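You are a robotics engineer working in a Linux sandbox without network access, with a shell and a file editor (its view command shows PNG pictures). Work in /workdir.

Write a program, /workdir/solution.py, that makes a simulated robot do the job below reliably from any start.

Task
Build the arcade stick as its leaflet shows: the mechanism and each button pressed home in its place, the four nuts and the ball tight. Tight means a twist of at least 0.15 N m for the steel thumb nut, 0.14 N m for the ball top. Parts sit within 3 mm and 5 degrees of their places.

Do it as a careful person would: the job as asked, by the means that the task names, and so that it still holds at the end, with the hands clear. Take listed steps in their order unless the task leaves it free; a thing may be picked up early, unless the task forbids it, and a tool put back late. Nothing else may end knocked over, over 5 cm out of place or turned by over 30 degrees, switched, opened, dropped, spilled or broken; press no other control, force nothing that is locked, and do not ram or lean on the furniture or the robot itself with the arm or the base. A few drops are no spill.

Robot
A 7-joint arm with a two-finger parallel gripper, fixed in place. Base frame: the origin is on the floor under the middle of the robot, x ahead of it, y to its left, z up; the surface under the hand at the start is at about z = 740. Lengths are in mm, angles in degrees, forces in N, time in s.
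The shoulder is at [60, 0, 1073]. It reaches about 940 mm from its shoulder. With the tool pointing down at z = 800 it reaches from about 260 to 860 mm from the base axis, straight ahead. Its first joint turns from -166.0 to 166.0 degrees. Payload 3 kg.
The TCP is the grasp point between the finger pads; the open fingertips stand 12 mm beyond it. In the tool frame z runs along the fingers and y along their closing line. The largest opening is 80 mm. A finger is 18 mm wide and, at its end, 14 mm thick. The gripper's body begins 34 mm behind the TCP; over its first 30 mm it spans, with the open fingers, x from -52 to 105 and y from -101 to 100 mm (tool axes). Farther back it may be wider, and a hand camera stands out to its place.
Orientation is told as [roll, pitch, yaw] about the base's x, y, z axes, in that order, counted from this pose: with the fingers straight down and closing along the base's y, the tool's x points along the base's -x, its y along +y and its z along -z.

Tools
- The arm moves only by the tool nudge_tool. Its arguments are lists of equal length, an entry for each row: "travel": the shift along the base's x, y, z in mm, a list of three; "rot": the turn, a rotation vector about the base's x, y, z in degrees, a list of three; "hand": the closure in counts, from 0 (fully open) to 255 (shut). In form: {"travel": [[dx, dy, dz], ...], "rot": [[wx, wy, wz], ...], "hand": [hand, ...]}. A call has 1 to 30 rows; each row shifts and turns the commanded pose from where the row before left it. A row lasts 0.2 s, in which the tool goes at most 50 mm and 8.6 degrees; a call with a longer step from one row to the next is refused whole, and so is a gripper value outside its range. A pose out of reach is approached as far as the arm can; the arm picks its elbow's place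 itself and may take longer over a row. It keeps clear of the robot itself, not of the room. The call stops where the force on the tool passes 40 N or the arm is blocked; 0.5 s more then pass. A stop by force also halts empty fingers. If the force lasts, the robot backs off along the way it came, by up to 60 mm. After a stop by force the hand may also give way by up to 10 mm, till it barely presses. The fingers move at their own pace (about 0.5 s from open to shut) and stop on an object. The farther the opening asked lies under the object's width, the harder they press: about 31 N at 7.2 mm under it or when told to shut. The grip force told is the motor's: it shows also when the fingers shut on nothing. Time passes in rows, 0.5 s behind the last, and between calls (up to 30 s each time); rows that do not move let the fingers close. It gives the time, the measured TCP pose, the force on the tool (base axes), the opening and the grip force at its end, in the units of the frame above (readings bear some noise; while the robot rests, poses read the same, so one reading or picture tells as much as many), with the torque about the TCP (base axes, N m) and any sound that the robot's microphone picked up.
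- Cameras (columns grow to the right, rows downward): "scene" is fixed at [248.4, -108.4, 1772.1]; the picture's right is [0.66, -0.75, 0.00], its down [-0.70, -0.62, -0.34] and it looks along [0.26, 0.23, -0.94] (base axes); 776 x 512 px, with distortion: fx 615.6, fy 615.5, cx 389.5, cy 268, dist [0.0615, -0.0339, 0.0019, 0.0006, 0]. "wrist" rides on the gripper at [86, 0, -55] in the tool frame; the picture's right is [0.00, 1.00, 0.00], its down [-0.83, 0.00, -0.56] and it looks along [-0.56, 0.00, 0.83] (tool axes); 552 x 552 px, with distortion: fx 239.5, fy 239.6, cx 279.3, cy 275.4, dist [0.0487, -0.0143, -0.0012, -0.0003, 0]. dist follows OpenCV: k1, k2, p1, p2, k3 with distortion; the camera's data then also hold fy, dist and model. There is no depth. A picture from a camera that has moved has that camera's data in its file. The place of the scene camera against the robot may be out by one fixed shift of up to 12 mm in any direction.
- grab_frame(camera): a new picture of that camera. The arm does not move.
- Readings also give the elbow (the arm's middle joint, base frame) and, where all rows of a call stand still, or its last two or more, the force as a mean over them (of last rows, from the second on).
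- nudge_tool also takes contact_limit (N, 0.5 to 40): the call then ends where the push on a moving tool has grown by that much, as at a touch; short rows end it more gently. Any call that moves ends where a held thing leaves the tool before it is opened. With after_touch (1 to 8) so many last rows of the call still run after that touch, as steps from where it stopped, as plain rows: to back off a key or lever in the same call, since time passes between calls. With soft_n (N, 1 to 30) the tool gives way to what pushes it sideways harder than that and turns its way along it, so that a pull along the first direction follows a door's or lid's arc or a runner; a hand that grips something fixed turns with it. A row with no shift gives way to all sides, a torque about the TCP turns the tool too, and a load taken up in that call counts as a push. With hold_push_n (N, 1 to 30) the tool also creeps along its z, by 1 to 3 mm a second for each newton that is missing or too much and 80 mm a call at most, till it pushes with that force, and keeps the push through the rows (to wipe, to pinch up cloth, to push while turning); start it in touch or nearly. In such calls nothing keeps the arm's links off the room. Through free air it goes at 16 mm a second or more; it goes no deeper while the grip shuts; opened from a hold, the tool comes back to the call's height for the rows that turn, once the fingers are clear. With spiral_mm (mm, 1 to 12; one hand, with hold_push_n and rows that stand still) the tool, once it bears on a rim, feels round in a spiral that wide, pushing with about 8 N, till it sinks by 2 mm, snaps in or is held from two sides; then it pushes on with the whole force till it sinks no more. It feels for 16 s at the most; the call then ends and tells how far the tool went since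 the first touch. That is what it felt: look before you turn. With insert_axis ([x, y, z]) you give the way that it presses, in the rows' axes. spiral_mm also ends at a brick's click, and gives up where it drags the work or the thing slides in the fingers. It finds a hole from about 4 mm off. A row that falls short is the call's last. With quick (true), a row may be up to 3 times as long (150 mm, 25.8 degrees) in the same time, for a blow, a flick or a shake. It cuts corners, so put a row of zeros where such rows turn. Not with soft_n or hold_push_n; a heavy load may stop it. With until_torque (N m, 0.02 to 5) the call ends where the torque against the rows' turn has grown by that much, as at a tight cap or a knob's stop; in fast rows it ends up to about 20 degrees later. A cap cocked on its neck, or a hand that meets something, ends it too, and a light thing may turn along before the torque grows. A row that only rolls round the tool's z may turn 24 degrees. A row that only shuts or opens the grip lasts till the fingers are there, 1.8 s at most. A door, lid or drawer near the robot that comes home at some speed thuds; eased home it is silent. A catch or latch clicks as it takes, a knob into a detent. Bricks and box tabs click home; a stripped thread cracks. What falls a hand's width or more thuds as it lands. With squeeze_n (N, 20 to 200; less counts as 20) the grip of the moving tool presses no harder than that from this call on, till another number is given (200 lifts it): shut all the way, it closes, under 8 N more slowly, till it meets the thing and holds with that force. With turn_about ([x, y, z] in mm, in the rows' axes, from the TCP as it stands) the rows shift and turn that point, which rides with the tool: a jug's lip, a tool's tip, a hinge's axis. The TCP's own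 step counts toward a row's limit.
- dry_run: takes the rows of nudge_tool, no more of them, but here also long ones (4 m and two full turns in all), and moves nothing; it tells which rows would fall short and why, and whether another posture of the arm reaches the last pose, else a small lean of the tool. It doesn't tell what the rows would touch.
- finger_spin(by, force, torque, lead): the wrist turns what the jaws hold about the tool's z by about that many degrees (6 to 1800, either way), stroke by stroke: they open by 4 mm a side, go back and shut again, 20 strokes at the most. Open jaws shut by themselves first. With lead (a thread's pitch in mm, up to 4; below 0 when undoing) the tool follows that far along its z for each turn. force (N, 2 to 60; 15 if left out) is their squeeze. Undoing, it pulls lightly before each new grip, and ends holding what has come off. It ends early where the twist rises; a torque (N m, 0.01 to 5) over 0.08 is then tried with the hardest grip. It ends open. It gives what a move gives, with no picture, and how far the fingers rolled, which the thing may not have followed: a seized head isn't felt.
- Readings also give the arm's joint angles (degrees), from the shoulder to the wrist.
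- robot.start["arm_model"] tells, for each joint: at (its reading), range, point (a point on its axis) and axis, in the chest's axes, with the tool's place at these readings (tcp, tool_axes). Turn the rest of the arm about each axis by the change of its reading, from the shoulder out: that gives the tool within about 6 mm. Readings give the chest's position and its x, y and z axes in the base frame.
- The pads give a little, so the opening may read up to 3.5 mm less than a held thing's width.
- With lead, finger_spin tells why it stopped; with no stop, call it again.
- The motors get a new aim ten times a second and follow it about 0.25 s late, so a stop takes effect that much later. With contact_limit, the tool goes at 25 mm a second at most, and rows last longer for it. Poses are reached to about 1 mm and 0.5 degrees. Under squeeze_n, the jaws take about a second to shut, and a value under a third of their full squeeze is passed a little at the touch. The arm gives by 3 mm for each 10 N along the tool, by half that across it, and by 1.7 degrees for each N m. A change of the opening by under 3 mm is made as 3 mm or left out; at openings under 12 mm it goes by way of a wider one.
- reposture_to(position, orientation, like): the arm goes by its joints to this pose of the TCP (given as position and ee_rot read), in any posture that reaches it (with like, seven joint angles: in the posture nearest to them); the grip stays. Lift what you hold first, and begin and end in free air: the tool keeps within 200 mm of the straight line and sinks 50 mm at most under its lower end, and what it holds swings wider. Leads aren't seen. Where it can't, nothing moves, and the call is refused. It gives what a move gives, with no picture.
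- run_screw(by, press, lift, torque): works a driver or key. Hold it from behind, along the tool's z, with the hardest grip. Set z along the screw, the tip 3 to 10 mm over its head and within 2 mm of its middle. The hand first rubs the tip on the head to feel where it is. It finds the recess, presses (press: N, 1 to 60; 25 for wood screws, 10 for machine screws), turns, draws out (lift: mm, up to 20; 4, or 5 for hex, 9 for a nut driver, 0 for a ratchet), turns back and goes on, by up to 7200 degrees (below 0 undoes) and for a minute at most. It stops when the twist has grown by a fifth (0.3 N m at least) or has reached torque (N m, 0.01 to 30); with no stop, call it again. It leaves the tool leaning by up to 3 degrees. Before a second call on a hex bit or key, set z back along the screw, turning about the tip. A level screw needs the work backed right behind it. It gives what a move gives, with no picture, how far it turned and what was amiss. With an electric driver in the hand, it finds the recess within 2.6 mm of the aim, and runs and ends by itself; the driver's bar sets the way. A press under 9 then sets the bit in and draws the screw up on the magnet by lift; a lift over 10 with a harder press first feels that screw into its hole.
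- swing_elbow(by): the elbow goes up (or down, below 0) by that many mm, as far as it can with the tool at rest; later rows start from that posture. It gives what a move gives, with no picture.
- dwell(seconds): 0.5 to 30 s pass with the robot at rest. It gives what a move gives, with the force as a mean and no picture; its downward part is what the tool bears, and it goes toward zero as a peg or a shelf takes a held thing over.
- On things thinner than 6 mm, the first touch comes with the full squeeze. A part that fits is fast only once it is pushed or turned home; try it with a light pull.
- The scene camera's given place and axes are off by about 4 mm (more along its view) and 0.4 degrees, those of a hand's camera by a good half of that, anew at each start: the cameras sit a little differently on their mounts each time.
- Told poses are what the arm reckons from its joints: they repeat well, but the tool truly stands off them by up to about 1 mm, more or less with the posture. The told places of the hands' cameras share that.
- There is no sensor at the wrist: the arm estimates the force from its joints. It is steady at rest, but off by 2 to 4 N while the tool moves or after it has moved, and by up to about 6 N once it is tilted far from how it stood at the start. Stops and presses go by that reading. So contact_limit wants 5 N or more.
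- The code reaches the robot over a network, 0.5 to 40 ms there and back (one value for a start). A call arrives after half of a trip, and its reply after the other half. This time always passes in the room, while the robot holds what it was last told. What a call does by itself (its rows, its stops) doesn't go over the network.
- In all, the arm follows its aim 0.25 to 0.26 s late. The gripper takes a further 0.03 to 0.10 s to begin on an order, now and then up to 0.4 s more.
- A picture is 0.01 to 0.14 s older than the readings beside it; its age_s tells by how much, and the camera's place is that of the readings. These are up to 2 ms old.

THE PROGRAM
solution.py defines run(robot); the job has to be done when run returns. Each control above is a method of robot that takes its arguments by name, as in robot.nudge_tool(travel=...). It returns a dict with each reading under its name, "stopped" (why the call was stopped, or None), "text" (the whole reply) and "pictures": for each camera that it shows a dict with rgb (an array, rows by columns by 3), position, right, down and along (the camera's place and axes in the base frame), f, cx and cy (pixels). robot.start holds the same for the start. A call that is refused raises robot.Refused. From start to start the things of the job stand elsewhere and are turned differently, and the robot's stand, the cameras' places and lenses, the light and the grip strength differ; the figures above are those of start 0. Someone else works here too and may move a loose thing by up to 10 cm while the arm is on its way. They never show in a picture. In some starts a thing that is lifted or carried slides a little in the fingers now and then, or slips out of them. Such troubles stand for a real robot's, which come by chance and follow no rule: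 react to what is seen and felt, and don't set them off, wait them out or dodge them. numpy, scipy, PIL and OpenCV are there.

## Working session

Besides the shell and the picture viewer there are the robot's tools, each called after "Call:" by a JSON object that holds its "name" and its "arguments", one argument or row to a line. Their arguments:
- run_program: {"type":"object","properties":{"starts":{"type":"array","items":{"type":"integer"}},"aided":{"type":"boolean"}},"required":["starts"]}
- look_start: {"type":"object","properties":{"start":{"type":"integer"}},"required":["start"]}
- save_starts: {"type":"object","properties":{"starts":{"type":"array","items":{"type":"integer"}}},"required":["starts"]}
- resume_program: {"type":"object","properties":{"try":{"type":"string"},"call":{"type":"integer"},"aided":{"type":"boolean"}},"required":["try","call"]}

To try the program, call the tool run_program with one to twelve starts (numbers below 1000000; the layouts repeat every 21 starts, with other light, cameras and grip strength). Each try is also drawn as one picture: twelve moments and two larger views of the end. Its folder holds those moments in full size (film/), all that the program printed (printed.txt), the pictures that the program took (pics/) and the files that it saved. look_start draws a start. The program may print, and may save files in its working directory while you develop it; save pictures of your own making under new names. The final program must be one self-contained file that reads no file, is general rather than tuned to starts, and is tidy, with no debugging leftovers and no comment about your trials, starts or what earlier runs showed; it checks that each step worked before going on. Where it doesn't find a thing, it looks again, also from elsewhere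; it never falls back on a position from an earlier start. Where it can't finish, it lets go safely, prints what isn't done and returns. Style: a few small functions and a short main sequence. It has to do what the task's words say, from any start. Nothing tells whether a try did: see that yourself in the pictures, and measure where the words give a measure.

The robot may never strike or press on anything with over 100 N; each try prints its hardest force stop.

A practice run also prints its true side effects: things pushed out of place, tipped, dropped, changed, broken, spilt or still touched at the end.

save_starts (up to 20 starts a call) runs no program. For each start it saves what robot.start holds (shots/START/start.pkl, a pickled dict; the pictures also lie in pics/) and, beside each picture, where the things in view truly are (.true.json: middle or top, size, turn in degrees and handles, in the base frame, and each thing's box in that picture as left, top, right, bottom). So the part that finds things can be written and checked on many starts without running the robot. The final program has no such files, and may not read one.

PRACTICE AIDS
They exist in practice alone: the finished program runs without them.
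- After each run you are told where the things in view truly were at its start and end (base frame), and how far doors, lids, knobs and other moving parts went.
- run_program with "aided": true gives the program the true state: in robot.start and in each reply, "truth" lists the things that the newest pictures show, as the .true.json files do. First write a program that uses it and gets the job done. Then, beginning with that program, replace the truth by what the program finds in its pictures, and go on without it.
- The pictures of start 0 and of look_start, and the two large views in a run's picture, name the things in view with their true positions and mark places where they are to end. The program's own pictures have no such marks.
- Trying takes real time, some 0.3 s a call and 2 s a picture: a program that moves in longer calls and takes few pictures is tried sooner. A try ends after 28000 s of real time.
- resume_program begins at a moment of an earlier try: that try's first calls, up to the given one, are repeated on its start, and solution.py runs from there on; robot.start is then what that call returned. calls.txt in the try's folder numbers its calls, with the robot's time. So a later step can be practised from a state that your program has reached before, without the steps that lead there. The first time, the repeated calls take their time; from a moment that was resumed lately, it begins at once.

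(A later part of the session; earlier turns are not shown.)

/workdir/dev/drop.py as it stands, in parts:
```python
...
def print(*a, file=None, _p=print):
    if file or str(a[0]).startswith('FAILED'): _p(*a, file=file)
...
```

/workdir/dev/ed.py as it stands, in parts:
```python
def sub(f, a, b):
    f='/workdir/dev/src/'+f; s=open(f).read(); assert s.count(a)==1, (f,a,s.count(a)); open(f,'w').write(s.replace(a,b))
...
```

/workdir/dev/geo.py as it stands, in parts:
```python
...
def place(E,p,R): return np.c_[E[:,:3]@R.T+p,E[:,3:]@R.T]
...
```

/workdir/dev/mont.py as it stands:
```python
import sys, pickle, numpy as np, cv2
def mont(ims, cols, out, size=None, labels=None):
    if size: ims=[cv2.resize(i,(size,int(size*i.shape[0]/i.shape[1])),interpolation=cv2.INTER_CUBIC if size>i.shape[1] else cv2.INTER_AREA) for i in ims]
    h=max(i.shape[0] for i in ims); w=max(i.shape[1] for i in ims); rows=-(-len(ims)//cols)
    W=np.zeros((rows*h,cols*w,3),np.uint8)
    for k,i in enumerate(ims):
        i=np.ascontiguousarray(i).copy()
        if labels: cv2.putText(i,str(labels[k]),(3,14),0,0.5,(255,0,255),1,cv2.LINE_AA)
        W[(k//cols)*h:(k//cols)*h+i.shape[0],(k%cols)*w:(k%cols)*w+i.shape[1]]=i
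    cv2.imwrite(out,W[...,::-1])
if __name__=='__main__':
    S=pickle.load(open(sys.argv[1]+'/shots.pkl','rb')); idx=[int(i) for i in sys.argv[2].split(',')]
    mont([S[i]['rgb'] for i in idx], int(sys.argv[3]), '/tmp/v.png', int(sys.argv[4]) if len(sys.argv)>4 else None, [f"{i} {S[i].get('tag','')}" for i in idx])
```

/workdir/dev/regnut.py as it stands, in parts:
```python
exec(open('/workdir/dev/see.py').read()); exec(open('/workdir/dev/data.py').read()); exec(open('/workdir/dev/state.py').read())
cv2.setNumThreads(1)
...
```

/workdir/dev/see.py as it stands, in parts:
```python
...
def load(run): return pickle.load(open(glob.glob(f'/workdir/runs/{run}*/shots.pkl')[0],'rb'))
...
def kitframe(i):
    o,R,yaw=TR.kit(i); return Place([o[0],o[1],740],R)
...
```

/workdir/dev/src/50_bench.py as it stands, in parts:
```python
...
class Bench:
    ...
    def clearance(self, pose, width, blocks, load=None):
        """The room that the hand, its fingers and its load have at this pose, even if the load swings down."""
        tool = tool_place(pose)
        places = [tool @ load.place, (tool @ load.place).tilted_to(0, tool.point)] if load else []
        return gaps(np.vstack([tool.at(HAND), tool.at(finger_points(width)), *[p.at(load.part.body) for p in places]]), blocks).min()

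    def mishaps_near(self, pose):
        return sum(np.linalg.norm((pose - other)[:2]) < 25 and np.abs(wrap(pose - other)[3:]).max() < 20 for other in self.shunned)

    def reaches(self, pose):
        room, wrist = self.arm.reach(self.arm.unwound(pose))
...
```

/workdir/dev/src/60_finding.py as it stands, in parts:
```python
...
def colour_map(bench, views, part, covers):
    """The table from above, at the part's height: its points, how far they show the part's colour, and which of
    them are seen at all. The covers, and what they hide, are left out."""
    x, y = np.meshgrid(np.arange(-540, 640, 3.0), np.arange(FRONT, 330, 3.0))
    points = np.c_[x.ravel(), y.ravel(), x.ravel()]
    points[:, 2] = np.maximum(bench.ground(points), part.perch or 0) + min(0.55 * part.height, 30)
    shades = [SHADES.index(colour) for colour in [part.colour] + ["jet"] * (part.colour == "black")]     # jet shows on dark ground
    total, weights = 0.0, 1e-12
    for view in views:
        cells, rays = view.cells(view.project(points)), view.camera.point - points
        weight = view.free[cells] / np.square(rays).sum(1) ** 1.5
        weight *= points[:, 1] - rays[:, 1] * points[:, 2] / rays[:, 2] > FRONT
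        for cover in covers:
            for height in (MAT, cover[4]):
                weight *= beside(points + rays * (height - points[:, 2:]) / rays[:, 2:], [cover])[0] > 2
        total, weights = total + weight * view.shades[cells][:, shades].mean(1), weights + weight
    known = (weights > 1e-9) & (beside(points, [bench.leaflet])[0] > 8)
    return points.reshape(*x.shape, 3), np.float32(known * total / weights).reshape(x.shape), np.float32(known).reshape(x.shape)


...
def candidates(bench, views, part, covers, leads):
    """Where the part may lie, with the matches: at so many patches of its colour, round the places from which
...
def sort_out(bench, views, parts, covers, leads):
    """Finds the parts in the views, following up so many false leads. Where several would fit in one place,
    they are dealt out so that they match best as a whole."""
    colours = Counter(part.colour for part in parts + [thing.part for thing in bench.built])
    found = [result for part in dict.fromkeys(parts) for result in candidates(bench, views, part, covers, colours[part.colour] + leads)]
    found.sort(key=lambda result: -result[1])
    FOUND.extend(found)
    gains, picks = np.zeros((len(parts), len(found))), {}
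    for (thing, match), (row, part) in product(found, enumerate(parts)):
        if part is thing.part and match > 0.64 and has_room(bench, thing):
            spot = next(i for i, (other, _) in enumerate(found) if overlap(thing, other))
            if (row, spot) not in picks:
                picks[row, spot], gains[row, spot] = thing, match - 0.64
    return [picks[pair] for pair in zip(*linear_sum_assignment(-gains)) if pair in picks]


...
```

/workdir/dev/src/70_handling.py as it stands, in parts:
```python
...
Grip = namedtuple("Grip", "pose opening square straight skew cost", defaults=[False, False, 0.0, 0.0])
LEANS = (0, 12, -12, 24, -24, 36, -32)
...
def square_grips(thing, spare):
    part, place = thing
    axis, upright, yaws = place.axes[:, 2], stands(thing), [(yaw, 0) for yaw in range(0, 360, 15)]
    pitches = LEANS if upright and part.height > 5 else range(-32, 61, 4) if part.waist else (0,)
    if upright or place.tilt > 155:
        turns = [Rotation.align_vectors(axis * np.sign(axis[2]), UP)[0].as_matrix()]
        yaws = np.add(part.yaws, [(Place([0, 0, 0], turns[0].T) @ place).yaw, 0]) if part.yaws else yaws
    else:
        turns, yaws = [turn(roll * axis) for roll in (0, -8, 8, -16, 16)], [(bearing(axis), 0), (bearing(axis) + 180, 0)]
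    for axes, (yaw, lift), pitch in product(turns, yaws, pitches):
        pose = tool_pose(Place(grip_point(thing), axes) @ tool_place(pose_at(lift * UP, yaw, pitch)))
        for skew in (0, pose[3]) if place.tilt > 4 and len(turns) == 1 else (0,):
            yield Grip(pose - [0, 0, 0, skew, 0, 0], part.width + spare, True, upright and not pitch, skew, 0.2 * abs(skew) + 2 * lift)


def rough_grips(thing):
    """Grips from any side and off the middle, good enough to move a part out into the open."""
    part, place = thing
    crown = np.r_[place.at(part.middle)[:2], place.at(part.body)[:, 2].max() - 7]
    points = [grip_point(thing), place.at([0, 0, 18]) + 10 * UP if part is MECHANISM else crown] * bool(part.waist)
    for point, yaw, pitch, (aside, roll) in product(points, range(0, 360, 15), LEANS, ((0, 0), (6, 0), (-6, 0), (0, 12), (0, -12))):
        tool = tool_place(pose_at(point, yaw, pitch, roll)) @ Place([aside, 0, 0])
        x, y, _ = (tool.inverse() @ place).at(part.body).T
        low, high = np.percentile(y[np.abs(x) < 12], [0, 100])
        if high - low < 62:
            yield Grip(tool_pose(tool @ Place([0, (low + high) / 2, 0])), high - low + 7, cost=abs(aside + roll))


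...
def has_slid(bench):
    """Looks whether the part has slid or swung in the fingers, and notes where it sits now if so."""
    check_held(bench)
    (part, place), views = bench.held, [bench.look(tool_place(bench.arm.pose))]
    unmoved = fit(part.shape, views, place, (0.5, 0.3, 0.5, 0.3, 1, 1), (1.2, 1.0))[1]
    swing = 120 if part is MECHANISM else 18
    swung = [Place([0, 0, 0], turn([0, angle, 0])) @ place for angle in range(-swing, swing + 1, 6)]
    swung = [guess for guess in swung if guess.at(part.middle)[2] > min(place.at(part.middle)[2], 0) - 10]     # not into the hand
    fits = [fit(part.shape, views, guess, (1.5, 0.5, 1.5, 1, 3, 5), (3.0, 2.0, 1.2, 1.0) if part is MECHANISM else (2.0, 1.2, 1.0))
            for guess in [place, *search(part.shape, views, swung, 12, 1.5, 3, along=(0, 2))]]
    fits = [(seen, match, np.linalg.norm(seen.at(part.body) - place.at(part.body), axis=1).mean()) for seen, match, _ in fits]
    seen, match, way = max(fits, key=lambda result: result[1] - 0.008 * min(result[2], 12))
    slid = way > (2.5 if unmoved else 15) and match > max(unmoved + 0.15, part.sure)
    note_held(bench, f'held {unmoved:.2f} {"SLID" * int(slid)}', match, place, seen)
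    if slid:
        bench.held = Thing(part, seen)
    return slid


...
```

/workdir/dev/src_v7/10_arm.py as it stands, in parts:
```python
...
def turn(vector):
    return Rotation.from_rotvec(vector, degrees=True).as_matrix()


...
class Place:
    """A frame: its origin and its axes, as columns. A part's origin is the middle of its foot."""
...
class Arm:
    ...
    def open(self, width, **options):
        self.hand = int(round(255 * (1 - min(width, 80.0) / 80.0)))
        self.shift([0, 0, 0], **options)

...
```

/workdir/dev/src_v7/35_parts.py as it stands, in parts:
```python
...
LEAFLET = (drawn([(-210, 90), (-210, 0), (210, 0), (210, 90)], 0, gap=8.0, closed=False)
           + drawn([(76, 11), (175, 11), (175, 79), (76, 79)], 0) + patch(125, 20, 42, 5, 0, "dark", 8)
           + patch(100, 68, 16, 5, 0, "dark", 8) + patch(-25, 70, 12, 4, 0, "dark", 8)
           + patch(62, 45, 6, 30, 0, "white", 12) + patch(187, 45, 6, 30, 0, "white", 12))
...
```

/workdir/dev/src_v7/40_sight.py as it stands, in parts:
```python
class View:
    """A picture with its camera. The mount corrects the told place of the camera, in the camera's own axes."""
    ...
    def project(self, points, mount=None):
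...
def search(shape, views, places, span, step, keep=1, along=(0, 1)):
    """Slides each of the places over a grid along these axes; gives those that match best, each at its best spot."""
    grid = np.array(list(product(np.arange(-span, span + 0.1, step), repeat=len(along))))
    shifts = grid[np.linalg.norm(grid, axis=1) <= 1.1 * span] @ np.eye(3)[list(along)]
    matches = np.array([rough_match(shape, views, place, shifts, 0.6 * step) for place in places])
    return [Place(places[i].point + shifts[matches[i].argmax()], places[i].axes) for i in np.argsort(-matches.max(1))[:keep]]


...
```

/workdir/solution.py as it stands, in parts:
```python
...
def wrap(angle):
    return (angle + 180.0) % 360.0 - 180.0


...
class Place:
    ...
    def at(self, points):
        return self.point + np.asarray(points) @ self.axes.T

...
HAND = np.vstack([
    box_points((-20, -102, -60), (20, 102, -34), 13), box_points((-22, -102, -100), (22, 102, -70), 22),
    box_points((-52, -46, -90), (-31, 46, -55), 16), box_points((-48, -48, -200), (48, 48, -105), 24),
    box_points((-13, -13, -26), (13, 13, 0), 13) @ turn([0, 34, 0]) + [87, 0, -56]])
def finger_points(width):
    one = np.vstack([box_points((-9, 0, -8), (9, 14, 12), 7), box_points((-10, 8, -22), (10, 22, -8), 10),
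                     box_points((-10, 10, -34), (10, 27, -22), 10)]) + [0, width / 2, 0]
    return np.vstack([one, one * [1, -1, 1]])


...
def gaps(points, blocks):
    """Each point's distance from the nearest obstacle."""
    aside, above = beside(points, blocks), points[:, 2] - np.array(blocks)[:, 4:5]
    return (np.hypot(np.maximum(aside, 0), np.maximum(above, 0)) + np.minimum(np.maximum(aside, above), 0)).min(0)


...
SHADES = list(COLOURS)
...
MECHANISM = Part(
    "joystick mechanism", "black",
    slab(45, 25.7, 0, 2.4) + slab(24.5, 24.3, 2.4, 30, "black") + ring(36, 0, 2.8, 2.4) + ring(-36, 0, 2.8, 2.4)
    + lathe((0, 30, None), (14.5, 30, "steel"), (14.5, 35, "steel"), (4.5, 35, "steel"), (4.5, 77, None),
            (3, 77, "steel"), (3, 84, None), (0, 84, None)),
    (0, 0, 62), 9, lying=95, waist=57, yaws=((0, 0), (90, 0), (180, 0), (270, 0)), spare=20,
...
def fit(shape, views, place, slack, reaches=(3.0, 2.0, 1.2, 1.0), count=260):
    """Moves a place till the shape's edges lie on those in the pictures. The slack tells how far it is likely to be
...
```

```bash
cd /workdir && cp -r dev/src dev/src_v8 && cp solution.py dev/solution_v8.py && grep -n "part.body) for p in places\|for other in self.shunned\|jet shows\|colours\[part.colour\] + leads\|0.2 \* abs(skew)\|(aside, roll) in product\|(1.5, 0.5, 1.5, 1, 3, 5)" dev/src/*.py | cut -c1-60; python3 - <<'E'
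import sys; sys.path.insert(0,'dev')
from ed import sub
sub('50_bench.py','''        return gaps(np.vstack([tool.at(HAND), tool.at(finger_points(width)), *[p.at(load.part.body) for p in places]]), blocks).min()
''','''        points = [tool.at(HAND), tool.at(finger_points(width)), *[place.at(load.part.body) for place in places]]
        return gaps(np.vstack(points), blocks).min()
''')
sub('50_bench.py','''        return sum(np.linalg.norm((pose - other)[:2]) < 25 and np.abs(wrap(pose - other)[3:]).max() < 20 for other in self.shunned)
''','''        return sum(np.linalg.norm((pose - other)[:2]) < 25 and np.abs(wrap(pose - other)[3:]).max() < 20
                   for other in self.shunned)
''')
sub('60_finding.py','''    shades = [SHADES.index(colour) for colour in [part.colour] + ["jet"] * (part.colour == "black")]     # jet shows on dark ground
''','''    colours = [part.colour] + ["jet"] * (part.colour == "black")     # jet shows on dark ground
    shades = [SHADES.index(colour) for colour in colours]
''')
sub('60_finding.py','''    found = [result for part in dict.fromkeys(parts) for result in candidates(bench, views, part, covers, colours[part.colour] + leads)]
''','''    found = [result for part in dict.fromkeys(parts)
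             for result in candidates(bench, views, part, covers, colours[part.colour] + leads)]
''')
sub('70_handling.py','''            yield Grip(pose - [0, 0, 0, skew, 0, 0], part.width + spare, True, upright and not pitch, skew, 0.2 * abs(skew) + 2 * lift)
''','''            yield Grip(pose - [0, 0, 0, skew, 0, 0], part.width + spare, True, upright and not pitch, skew,
                       0.2 * abs(skew) + 2 * lift)
''')
sub('70_handling.py','''    for point, yaw, pitch, (aside, roll) in product(points, range(0, 360, 15), LEANS, ((0, 0), (6, 0), (-6, 0), (0, 12), (0, -12))):
''','''    offsets = (0, 0), (6, 0), (-6, 0), (0, 12), (0, -12)
    for point, yaw, pitch, (aside, roll) in product(points, range(0, 360, 15), LEANS, offsets):
''')
sub('70_handling.py','''    fits = [fit(part.shape, views, guess, (1.5, 0.5, 1.5, 1, 3, 5), (3.0, 2.0, 1.2, 1.0) if part is MECHANISM else (2.0, 1.2, 1.0))
''','''    reaches = (3.0, 2.0, 1.2, 1.0) if part is MECHANISM else (2.0, 1.2, 1.0)
    fits = [fit(part.shape, views, guess, (1.5, 0.5, 1.5, 1, 3, 5), reaches)
''')
E
python3 dev/final.py; diff dev/solution_v8.py solution.py; awk 'length>130 {print FILENAME": "FNR": "length}' solution.py; ls runs | tail -3; ls runs/048* | head -30
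```

```text
dev/src/50_bench.py:40:        return gaps(np.vstack([tool.a
dev/src/50_bench.py:43:        return sum(np.linalg.norm((po
dev/src/60_finding.py:17:    shades = [SHADES.index(colour) 
dev/src/60_finding.py:165:    found = [result for part in di
dev/src/70_handling.py:29:            yield Grip(pose - [0, 
dev/src/70_handling.py:37:    for point, yaw, pitch, (aside,
dev/src/70_handling.py:175:    fits = [fit(part.shape, views
1726 lines; longest 130
undefined set()
765c765,766
<         return gaps(np.vstack([tool.at(HAND), tool.at(finger_points(width)), *[p.at(load.part.body) for p in places]]), blocks).min()
---
>         points = [tool.at(HAND), tool.at(finger_points(width)), *[place.at(load.part.body) for place in places]]
>         return gaps(np.vstack(points), blocks).min()
768c769,770
<         return sum(np.linalg.norm((pose - other)[:2]) < 25 and np.abs(wrap(pose - other)[3:]).max() < 20 for other in self.shunned)
---
>         return sum(np.linalg.norm((pose - other)[:2]) < 25 and np.abs(wrap(pose - other)[3:]).max() < 20
>                    for other in self.shunned)
954c956,957
<     shades = [SHADES.index(colour) for colour in [part.colour] + ["jet"] * (part.colour == "black")]     # jet shows on dark ground
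---
>     colours = [part.colour] + ["jet"] * (part.colour == "black")     # jet shows on dark ground
>     shades = [SHADES.index(colour) for colour in colours]
1101c1104,1105
<     found = [result for part in dict.fromkeys(parts) for result in candidates(bench, views, part, covers, colours[part.colour] + leads)]
---
>     found = [result for part in dict.fromkeys(parts)
>              for result in candidates(bench, views, part, covers, colours[part.colour] + leads)]
1197c1201,1202
<             yield Grip(pose - [0, 0, 0, skew, 0, 0], part.width + spare, True, upright and not pitch, skew, 0.2 * abs(skew) + 2 * lift)
---
>             yield Grip(pose - [0, 0, 0, skew, 0, 0], part.width + spare, True, upright and not pitch, skew,
>                        0.2 * abs(skew) + 2 * lift)
1205c1210,1211
<     for point, yaw, pitch, (aside, roll) in product(points, range(0, 360, 15), LEANS, ((0, 0), (6, 0), (-6, 0), (0, 12), (0, -12))):
---
>     offsets = (0, 0), (6, 0), (-6, 0), (0, 12), (0, -12)
>     for point, yaw, pitch, (aside, roll) in product(points, range(0, 360, 15), LEANS, offsets):
1342c1348,1349
<     fits = [fit(part.shape, views, guess, (1.5, 0.5, 1.5, 1, 3, 5), (3.0, 2.0, 1.2, 1.0) if part is MECHANISM else (2.0, 1.2, 1.0))
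---
>     reaches = (3.0, 2.0, 1.2, 1.0) if part is MECHANISM else (2.0, 1.2, 1.0)
>     fits = [fit(part.shape, views, guess, (1.5, 0.5, 1.5, 1, 3, 5), reaches)
048_start81
048_start82
048_start83
runs/048_start63:
calls.log
calls.txt
film
film.png
log.txt
pics
printed.txt
shots.pkl
solution.py

runs/048_start66:
calls.log
calls.txt
film
film.png
log.txt
pics
printed.txt
shots.pkl
solution.py

runs/048_start67:
calls.log
calls.txt
film
film.png
log.txt
pics
printed.txt
```

```bash
cd /workdir && python3 - <<'E'
import json, numpy as np
from PIL import Image, ImageDraw
t=json.load(open('shots/1/pics/000_scene.true.json'))
print(type(t), (t if isinstance(t,list) else list(t.items()))[:2])
items = t if isinstance(t,list) else t.get('things', t)
print([i.get('name') for i in items])
E
ls runs/048_start63/pics | head -12
```

```text
<class 'dict'> [('time_s', 0.0), ('things', [{'name': 'encoder board', 'centre': [-7.0, 707.0, 769.0], 'size': [84.0, 46.0, 13.0], 'yaw': -45.0, 'tilt': 0, 'foot_top_z': [763.0, 776.0], 'box': [125, 194, 178, 234]}, {'name': 'control panel', 'centre': [141.0, 803.0, 777.0], 'size': [272.0, 186.0, 4.0], 'yaw': -45.0, 'tilt': 0, 'foot_top_z': [775.0, 779.0], 'box': [154, 118, 335, 234]}, {'name': 'shaft sleeve', 'centre': [427.0, 361.0, 771.0], 'size': [13.0, 13.0, 40.0], 'yaw': -174.0, 'tilt': 0, 'foot_top_z': [751.0, 791.0], 'box': [421, 368, 432, 391]}, {'name': 'dust washer', 'centre': [438.0, 297.0, 764.0], 'size': [38.0, 38.0, 2.0], 'yaw': -45.0, 'tilt': 0, 'foot_top_z': [763.0, 765.0], 'box': [425, 411, 453, 438]}, {'name': 'joystick mechanism', 'centre': [76.0, 601.0, 775.0], 'size': [52.0, 90.0, 84.0], 'yaw': 44.0, 'tilt': 94, 'foot_top_z': [746.0, 804.0], 'box': [149, 240, 214, 295]}, {'name': 'ball top', 'centre': [385.0, 275.0, 767.0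], 'size': [35.0, 35.0, 33.0], 'yaw': -48.0, 'tilt': 0, 'foot_top_z': [751.0, 784.0], 'box': [387, 427, 414, 455]}, {'name': 'steel thumb nut', 'centre': [197.0, 536.0, 756.0], 'size': [20.0, 20.0, 11.0], 'yaw': 90.0, 'tilt': 0, 'foot_top_z': [751.0, 762.0], 'box': [261, 286, 275, 298]}, {'name': 'steel thumb nut', 'centre': [206.0, 486.0, 756.0], 'size': [20.0, 20.0, 11.0], 'yaw': -45.0, 'tilt': 0, 'foot_top_z': [751.0, 762.0], 'box': [266, 311, 280, 324]}, {'name': 'steel thumb nut', 'centre': [266.0, 471.0, 756.0], 'size': [20.0, 20.0, 11.0], 'yaw': 24.0, 'tilt': 0, 'foot_top_z': [751.0, 762.0], 'box': [305, 317, 319, 332]}, {'name': 'steel thumb nut', 'centre': [286.0, 407.0, 756.0], 'size': [20.0, 20.0, 11.0], 'yaw': -45.0, 'tilt': 0, 'foot_top_z': [751.0, 762.0], 'box': [318, 353, 333, 368]}, {'name': 'arcade button', 'centre': [552.0, 334.0, 770.0], 'size': [33.0, 33.0, 34.0], 'yaw': -45.0, 'tilt': 0, 'foot_top_z': [753.0, 787.0], 'box': [509, 379, 534, 406]}, {'name': 'arcade button', 'centre': [631.0, 458.0, 768.0], 'size': [33.0, 33.0, 34.0], 'yaw': -102.0, 'tilt': 0, 'foot_top_z': [751.0, 785.0], 'box': [548, 304, 573, 329]}, {'name': 'arcade button', 'centre': [644.0, 336.0, 770.0], 'size': [33.0, 33.0, 34.0], 'yaw': -45.0, 'tilt': 0, 'foot_top_z': [753.0, 787.0], 'box': [576, 375, 603, 402]}, {'name': 'arcade button', 'centre': [507.0, 380.0, 770.0], 'size': [33.0, 33.0, 34.0], 'yaw': -45.0, 'tilt': 0, 'foot_top_z': [753.0, 787.0], 'box': [472, 352, 495, 378]}, {'name': 'arcade button', 'centre': [554.0, 426.0, 770.0], 'size': [33.0, 33.0, 34.0], 'yaw': -45.0, 'tilt': 0, 'foot_top_z': [753.0, 787.0], 'box': [499, 323, 524, 349]}, {'name': 'arcade button', 'centre': [257.0, 360.0, 768.0], 'size': [33.0, 33.0, 34.0], 'yaw': 53.0, 'tilt': 0, 'foot_top_z': [751.0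, 785.0], 'box': [290, 373, 315, 399]}])]
['encoder board', 'control panel', 'shaft sleeve', 'dust washer', 'joystick mechanism', 'ball top', 'steel thumb nut', 'steel thumb nut', 'steel thumb nut', 'steel thumb nut', 'arcade button', 'arcade button', 'arcade button', 'arcade button', 'arcade button', 'arcade button']
000_scene.json
000_scene.png
000_wrist.json
000_wrist.png
002_scene.json
002_scene.png
003_wrist.json
003_wrist.png
008_wrist.json
008_wrist.png
013_wrist.json
013_wrist.png
```

```bash
cd /workdir && cat dev/truth.py | head -40; cat dev/see.py | head -50
```

```text
import json,pickle,numpy as np,sys
sys.path.insert(0,'/workdir/dev')
from geo import rot
def things(i):
    th={}
    for c in ('scene','wrist'):
        for t in json.load(open(f'/workdir/shots/{i}/pics/000_{c}.true.json'))['things']: th[(t['name'],tuple(t['centre']))]=t
    return list(th.values())
def kit(i):
    T=things(i%21); f=lambda n:[t for t in T if n in t['name']][0]; yaw=f('washer')['yaw']; R=rot([0,0,yaw])
    o=np.mean([np.array(f(n)['centre'])-R@k for n,k in (('washer',(270,-115,0)),('panel',(-298,32,0)),('board',(-335,-140,0)))],0); o[2]=0
    return o,R,yaw
"""offline helpers on top of the built sources"""
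import glob,pickle,sys,time
sys.path.insert(0,'/workdir/dev')
for _f in sorted(glob.glob('/workdir/dev/src/*.py')): exec(compile(open(_f).read(),_f,'exec'))
from mont import mont
import truth as TR
np.set_printoptions(precision=2,suppress=True,linewidth=170)
def load(run): return pickle.load(open(glob.glob(f'/workdir/runs/{run}*/shots.pkl')[0],'rb'))
KIT0=Place([585,170,740],turn([0,0,-90]))
def kitframe(i):
    o,R,yaw=TR.kit(i); return Place([o[0],o[1],740],R)
NOM=Place([86,0,-55],np.array([[0,1,0],[-.8266,0,-.5628],[-.5628,0,.8266]]).T)
def view(pic,frame=KIT0,mount=np.zeros(6)):
    if 'pose' in pic:
        tool=frame.inverse()@Place(pic['origin'],turn(pic['angle']*UP))@tool_place(pic['pose'])
    else:
        tool=View(pic,frame).camera@NOM.inverse()
    v=View(pic,frame,mount,(tool,pic.get('width',80))); v.tool=tool; v.rgb=pic['rgb']; return v
def draw(shape,v,place,z=4,pad=12,size=None,faces=False):
    e=shape.edges_from(*v.eye(place),400); uv=v.project(place.at(e[:,:3])); ok=v.free[v.cells(uv)]>0
    g=uv[(uv>0).all(1)&(uv<v.size).all(1)]
    if not len(g): return v.rgb[::2,::2].copy()
    c=(g.min(0)+g.max(0))/2; h=(g.max(0)-g.min(0)).max()/2+pad
    if size: z=size/(2*h)
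    M=np.array([[z,0,z*(h-c[0])],[0,z,z*(h-c[1])]]); im=cv2.warpAffine(v.rgb,M,(int(2*h*z+.5),)*2,flags=cv2.INTER_CUBIC)
    for p,o in zip(uv,ok): cv2.circle(im,tuple(np.round(((p-c+h)*z)*16).astype(int)),16,(255,0,255) if o else (0,255,255),-1,cv2.LINE_AA,4)
    return im
def show(p): return f'{p.point} tilt {p.tilt:.1f} az {bearing(p.axes[:,2]):.0f} yaw {p.yaw:.2f}'
def shots(run):
    out=[]
    with open(glob.glob(f'/workdir/runs/{run}/shots.pkl')[0],'rb') as f:
        while f.peek():
            s=pickle.load(f); s['rgb']=cv2.imdecode(s['rgb'],1); out.append(s)
    return out
def frame_of(s): return Place(s['origin'],turn(s['angle']*UP))
def vw(s,frame=None,mount=None): return view(s,frame or frame_of(s),s['mount'] if mount is None else mount)
class Fake:
    def __init__(s,i): s.start=pickle.load(open(f'/workdir/shots/{i}/start.pkl','rb'))
def bench_at(i):
    b=Bench(Fake(i)); k=kitframe(i); b.arm.origin,b.arm.angle=k.point,k.yaw; return b
```

View /workdir/shots/1/pics/000_scene.png

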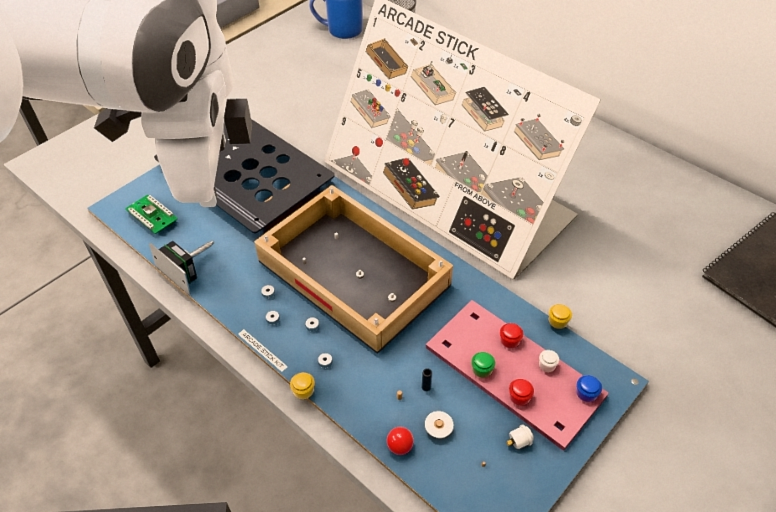

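```bash
cd /workdir && cat > /tmp/leaf.py <<'E'
exec(open('/workdir/dev/see.py').read())
tiles=[]
for i in range(40):
    st=pickle.load(open(f'/workdir/shots/{i}/start.pkl','rb'))
    k=kitframe(i); v=View(st['pictures']['scene'],k)
    place,=search(LEAFLET,[v],[Place([-20,170,0],turn([64,0,0]))],90,4)
    place,m,_=fit(LEAFLET,[v],place,(4,4,0,0,0,1.5),(5.,3.,2.,1.2))
    u,w=np.meshgrid(np.arange(66,186,0.6),np.arange(90,0,-0.6))
    pts=place.at(np.c_[u.ravel(),w.ravel(),0*u.ravel()])
    uv=np.float32(v.project(pts)).reshape(*u.shape,2)
    t=cv2.remap(st['pictures']['scene']['rgb'],uv,None,cv2.INTER_CUBIC).copy()
    cv2.putText(t,str(i),(2,14),0,0.5,(0,0,255),1); tiles.append(t)
im=np.vstack([np.hstack(tiles[r*8:r*8+8]) for r in range(5)])
cv2.imwrite('/tmp/leaf.png',im[...,::-1])
E
python3 /tmp/leaf.py
```

```text
(no output)
```

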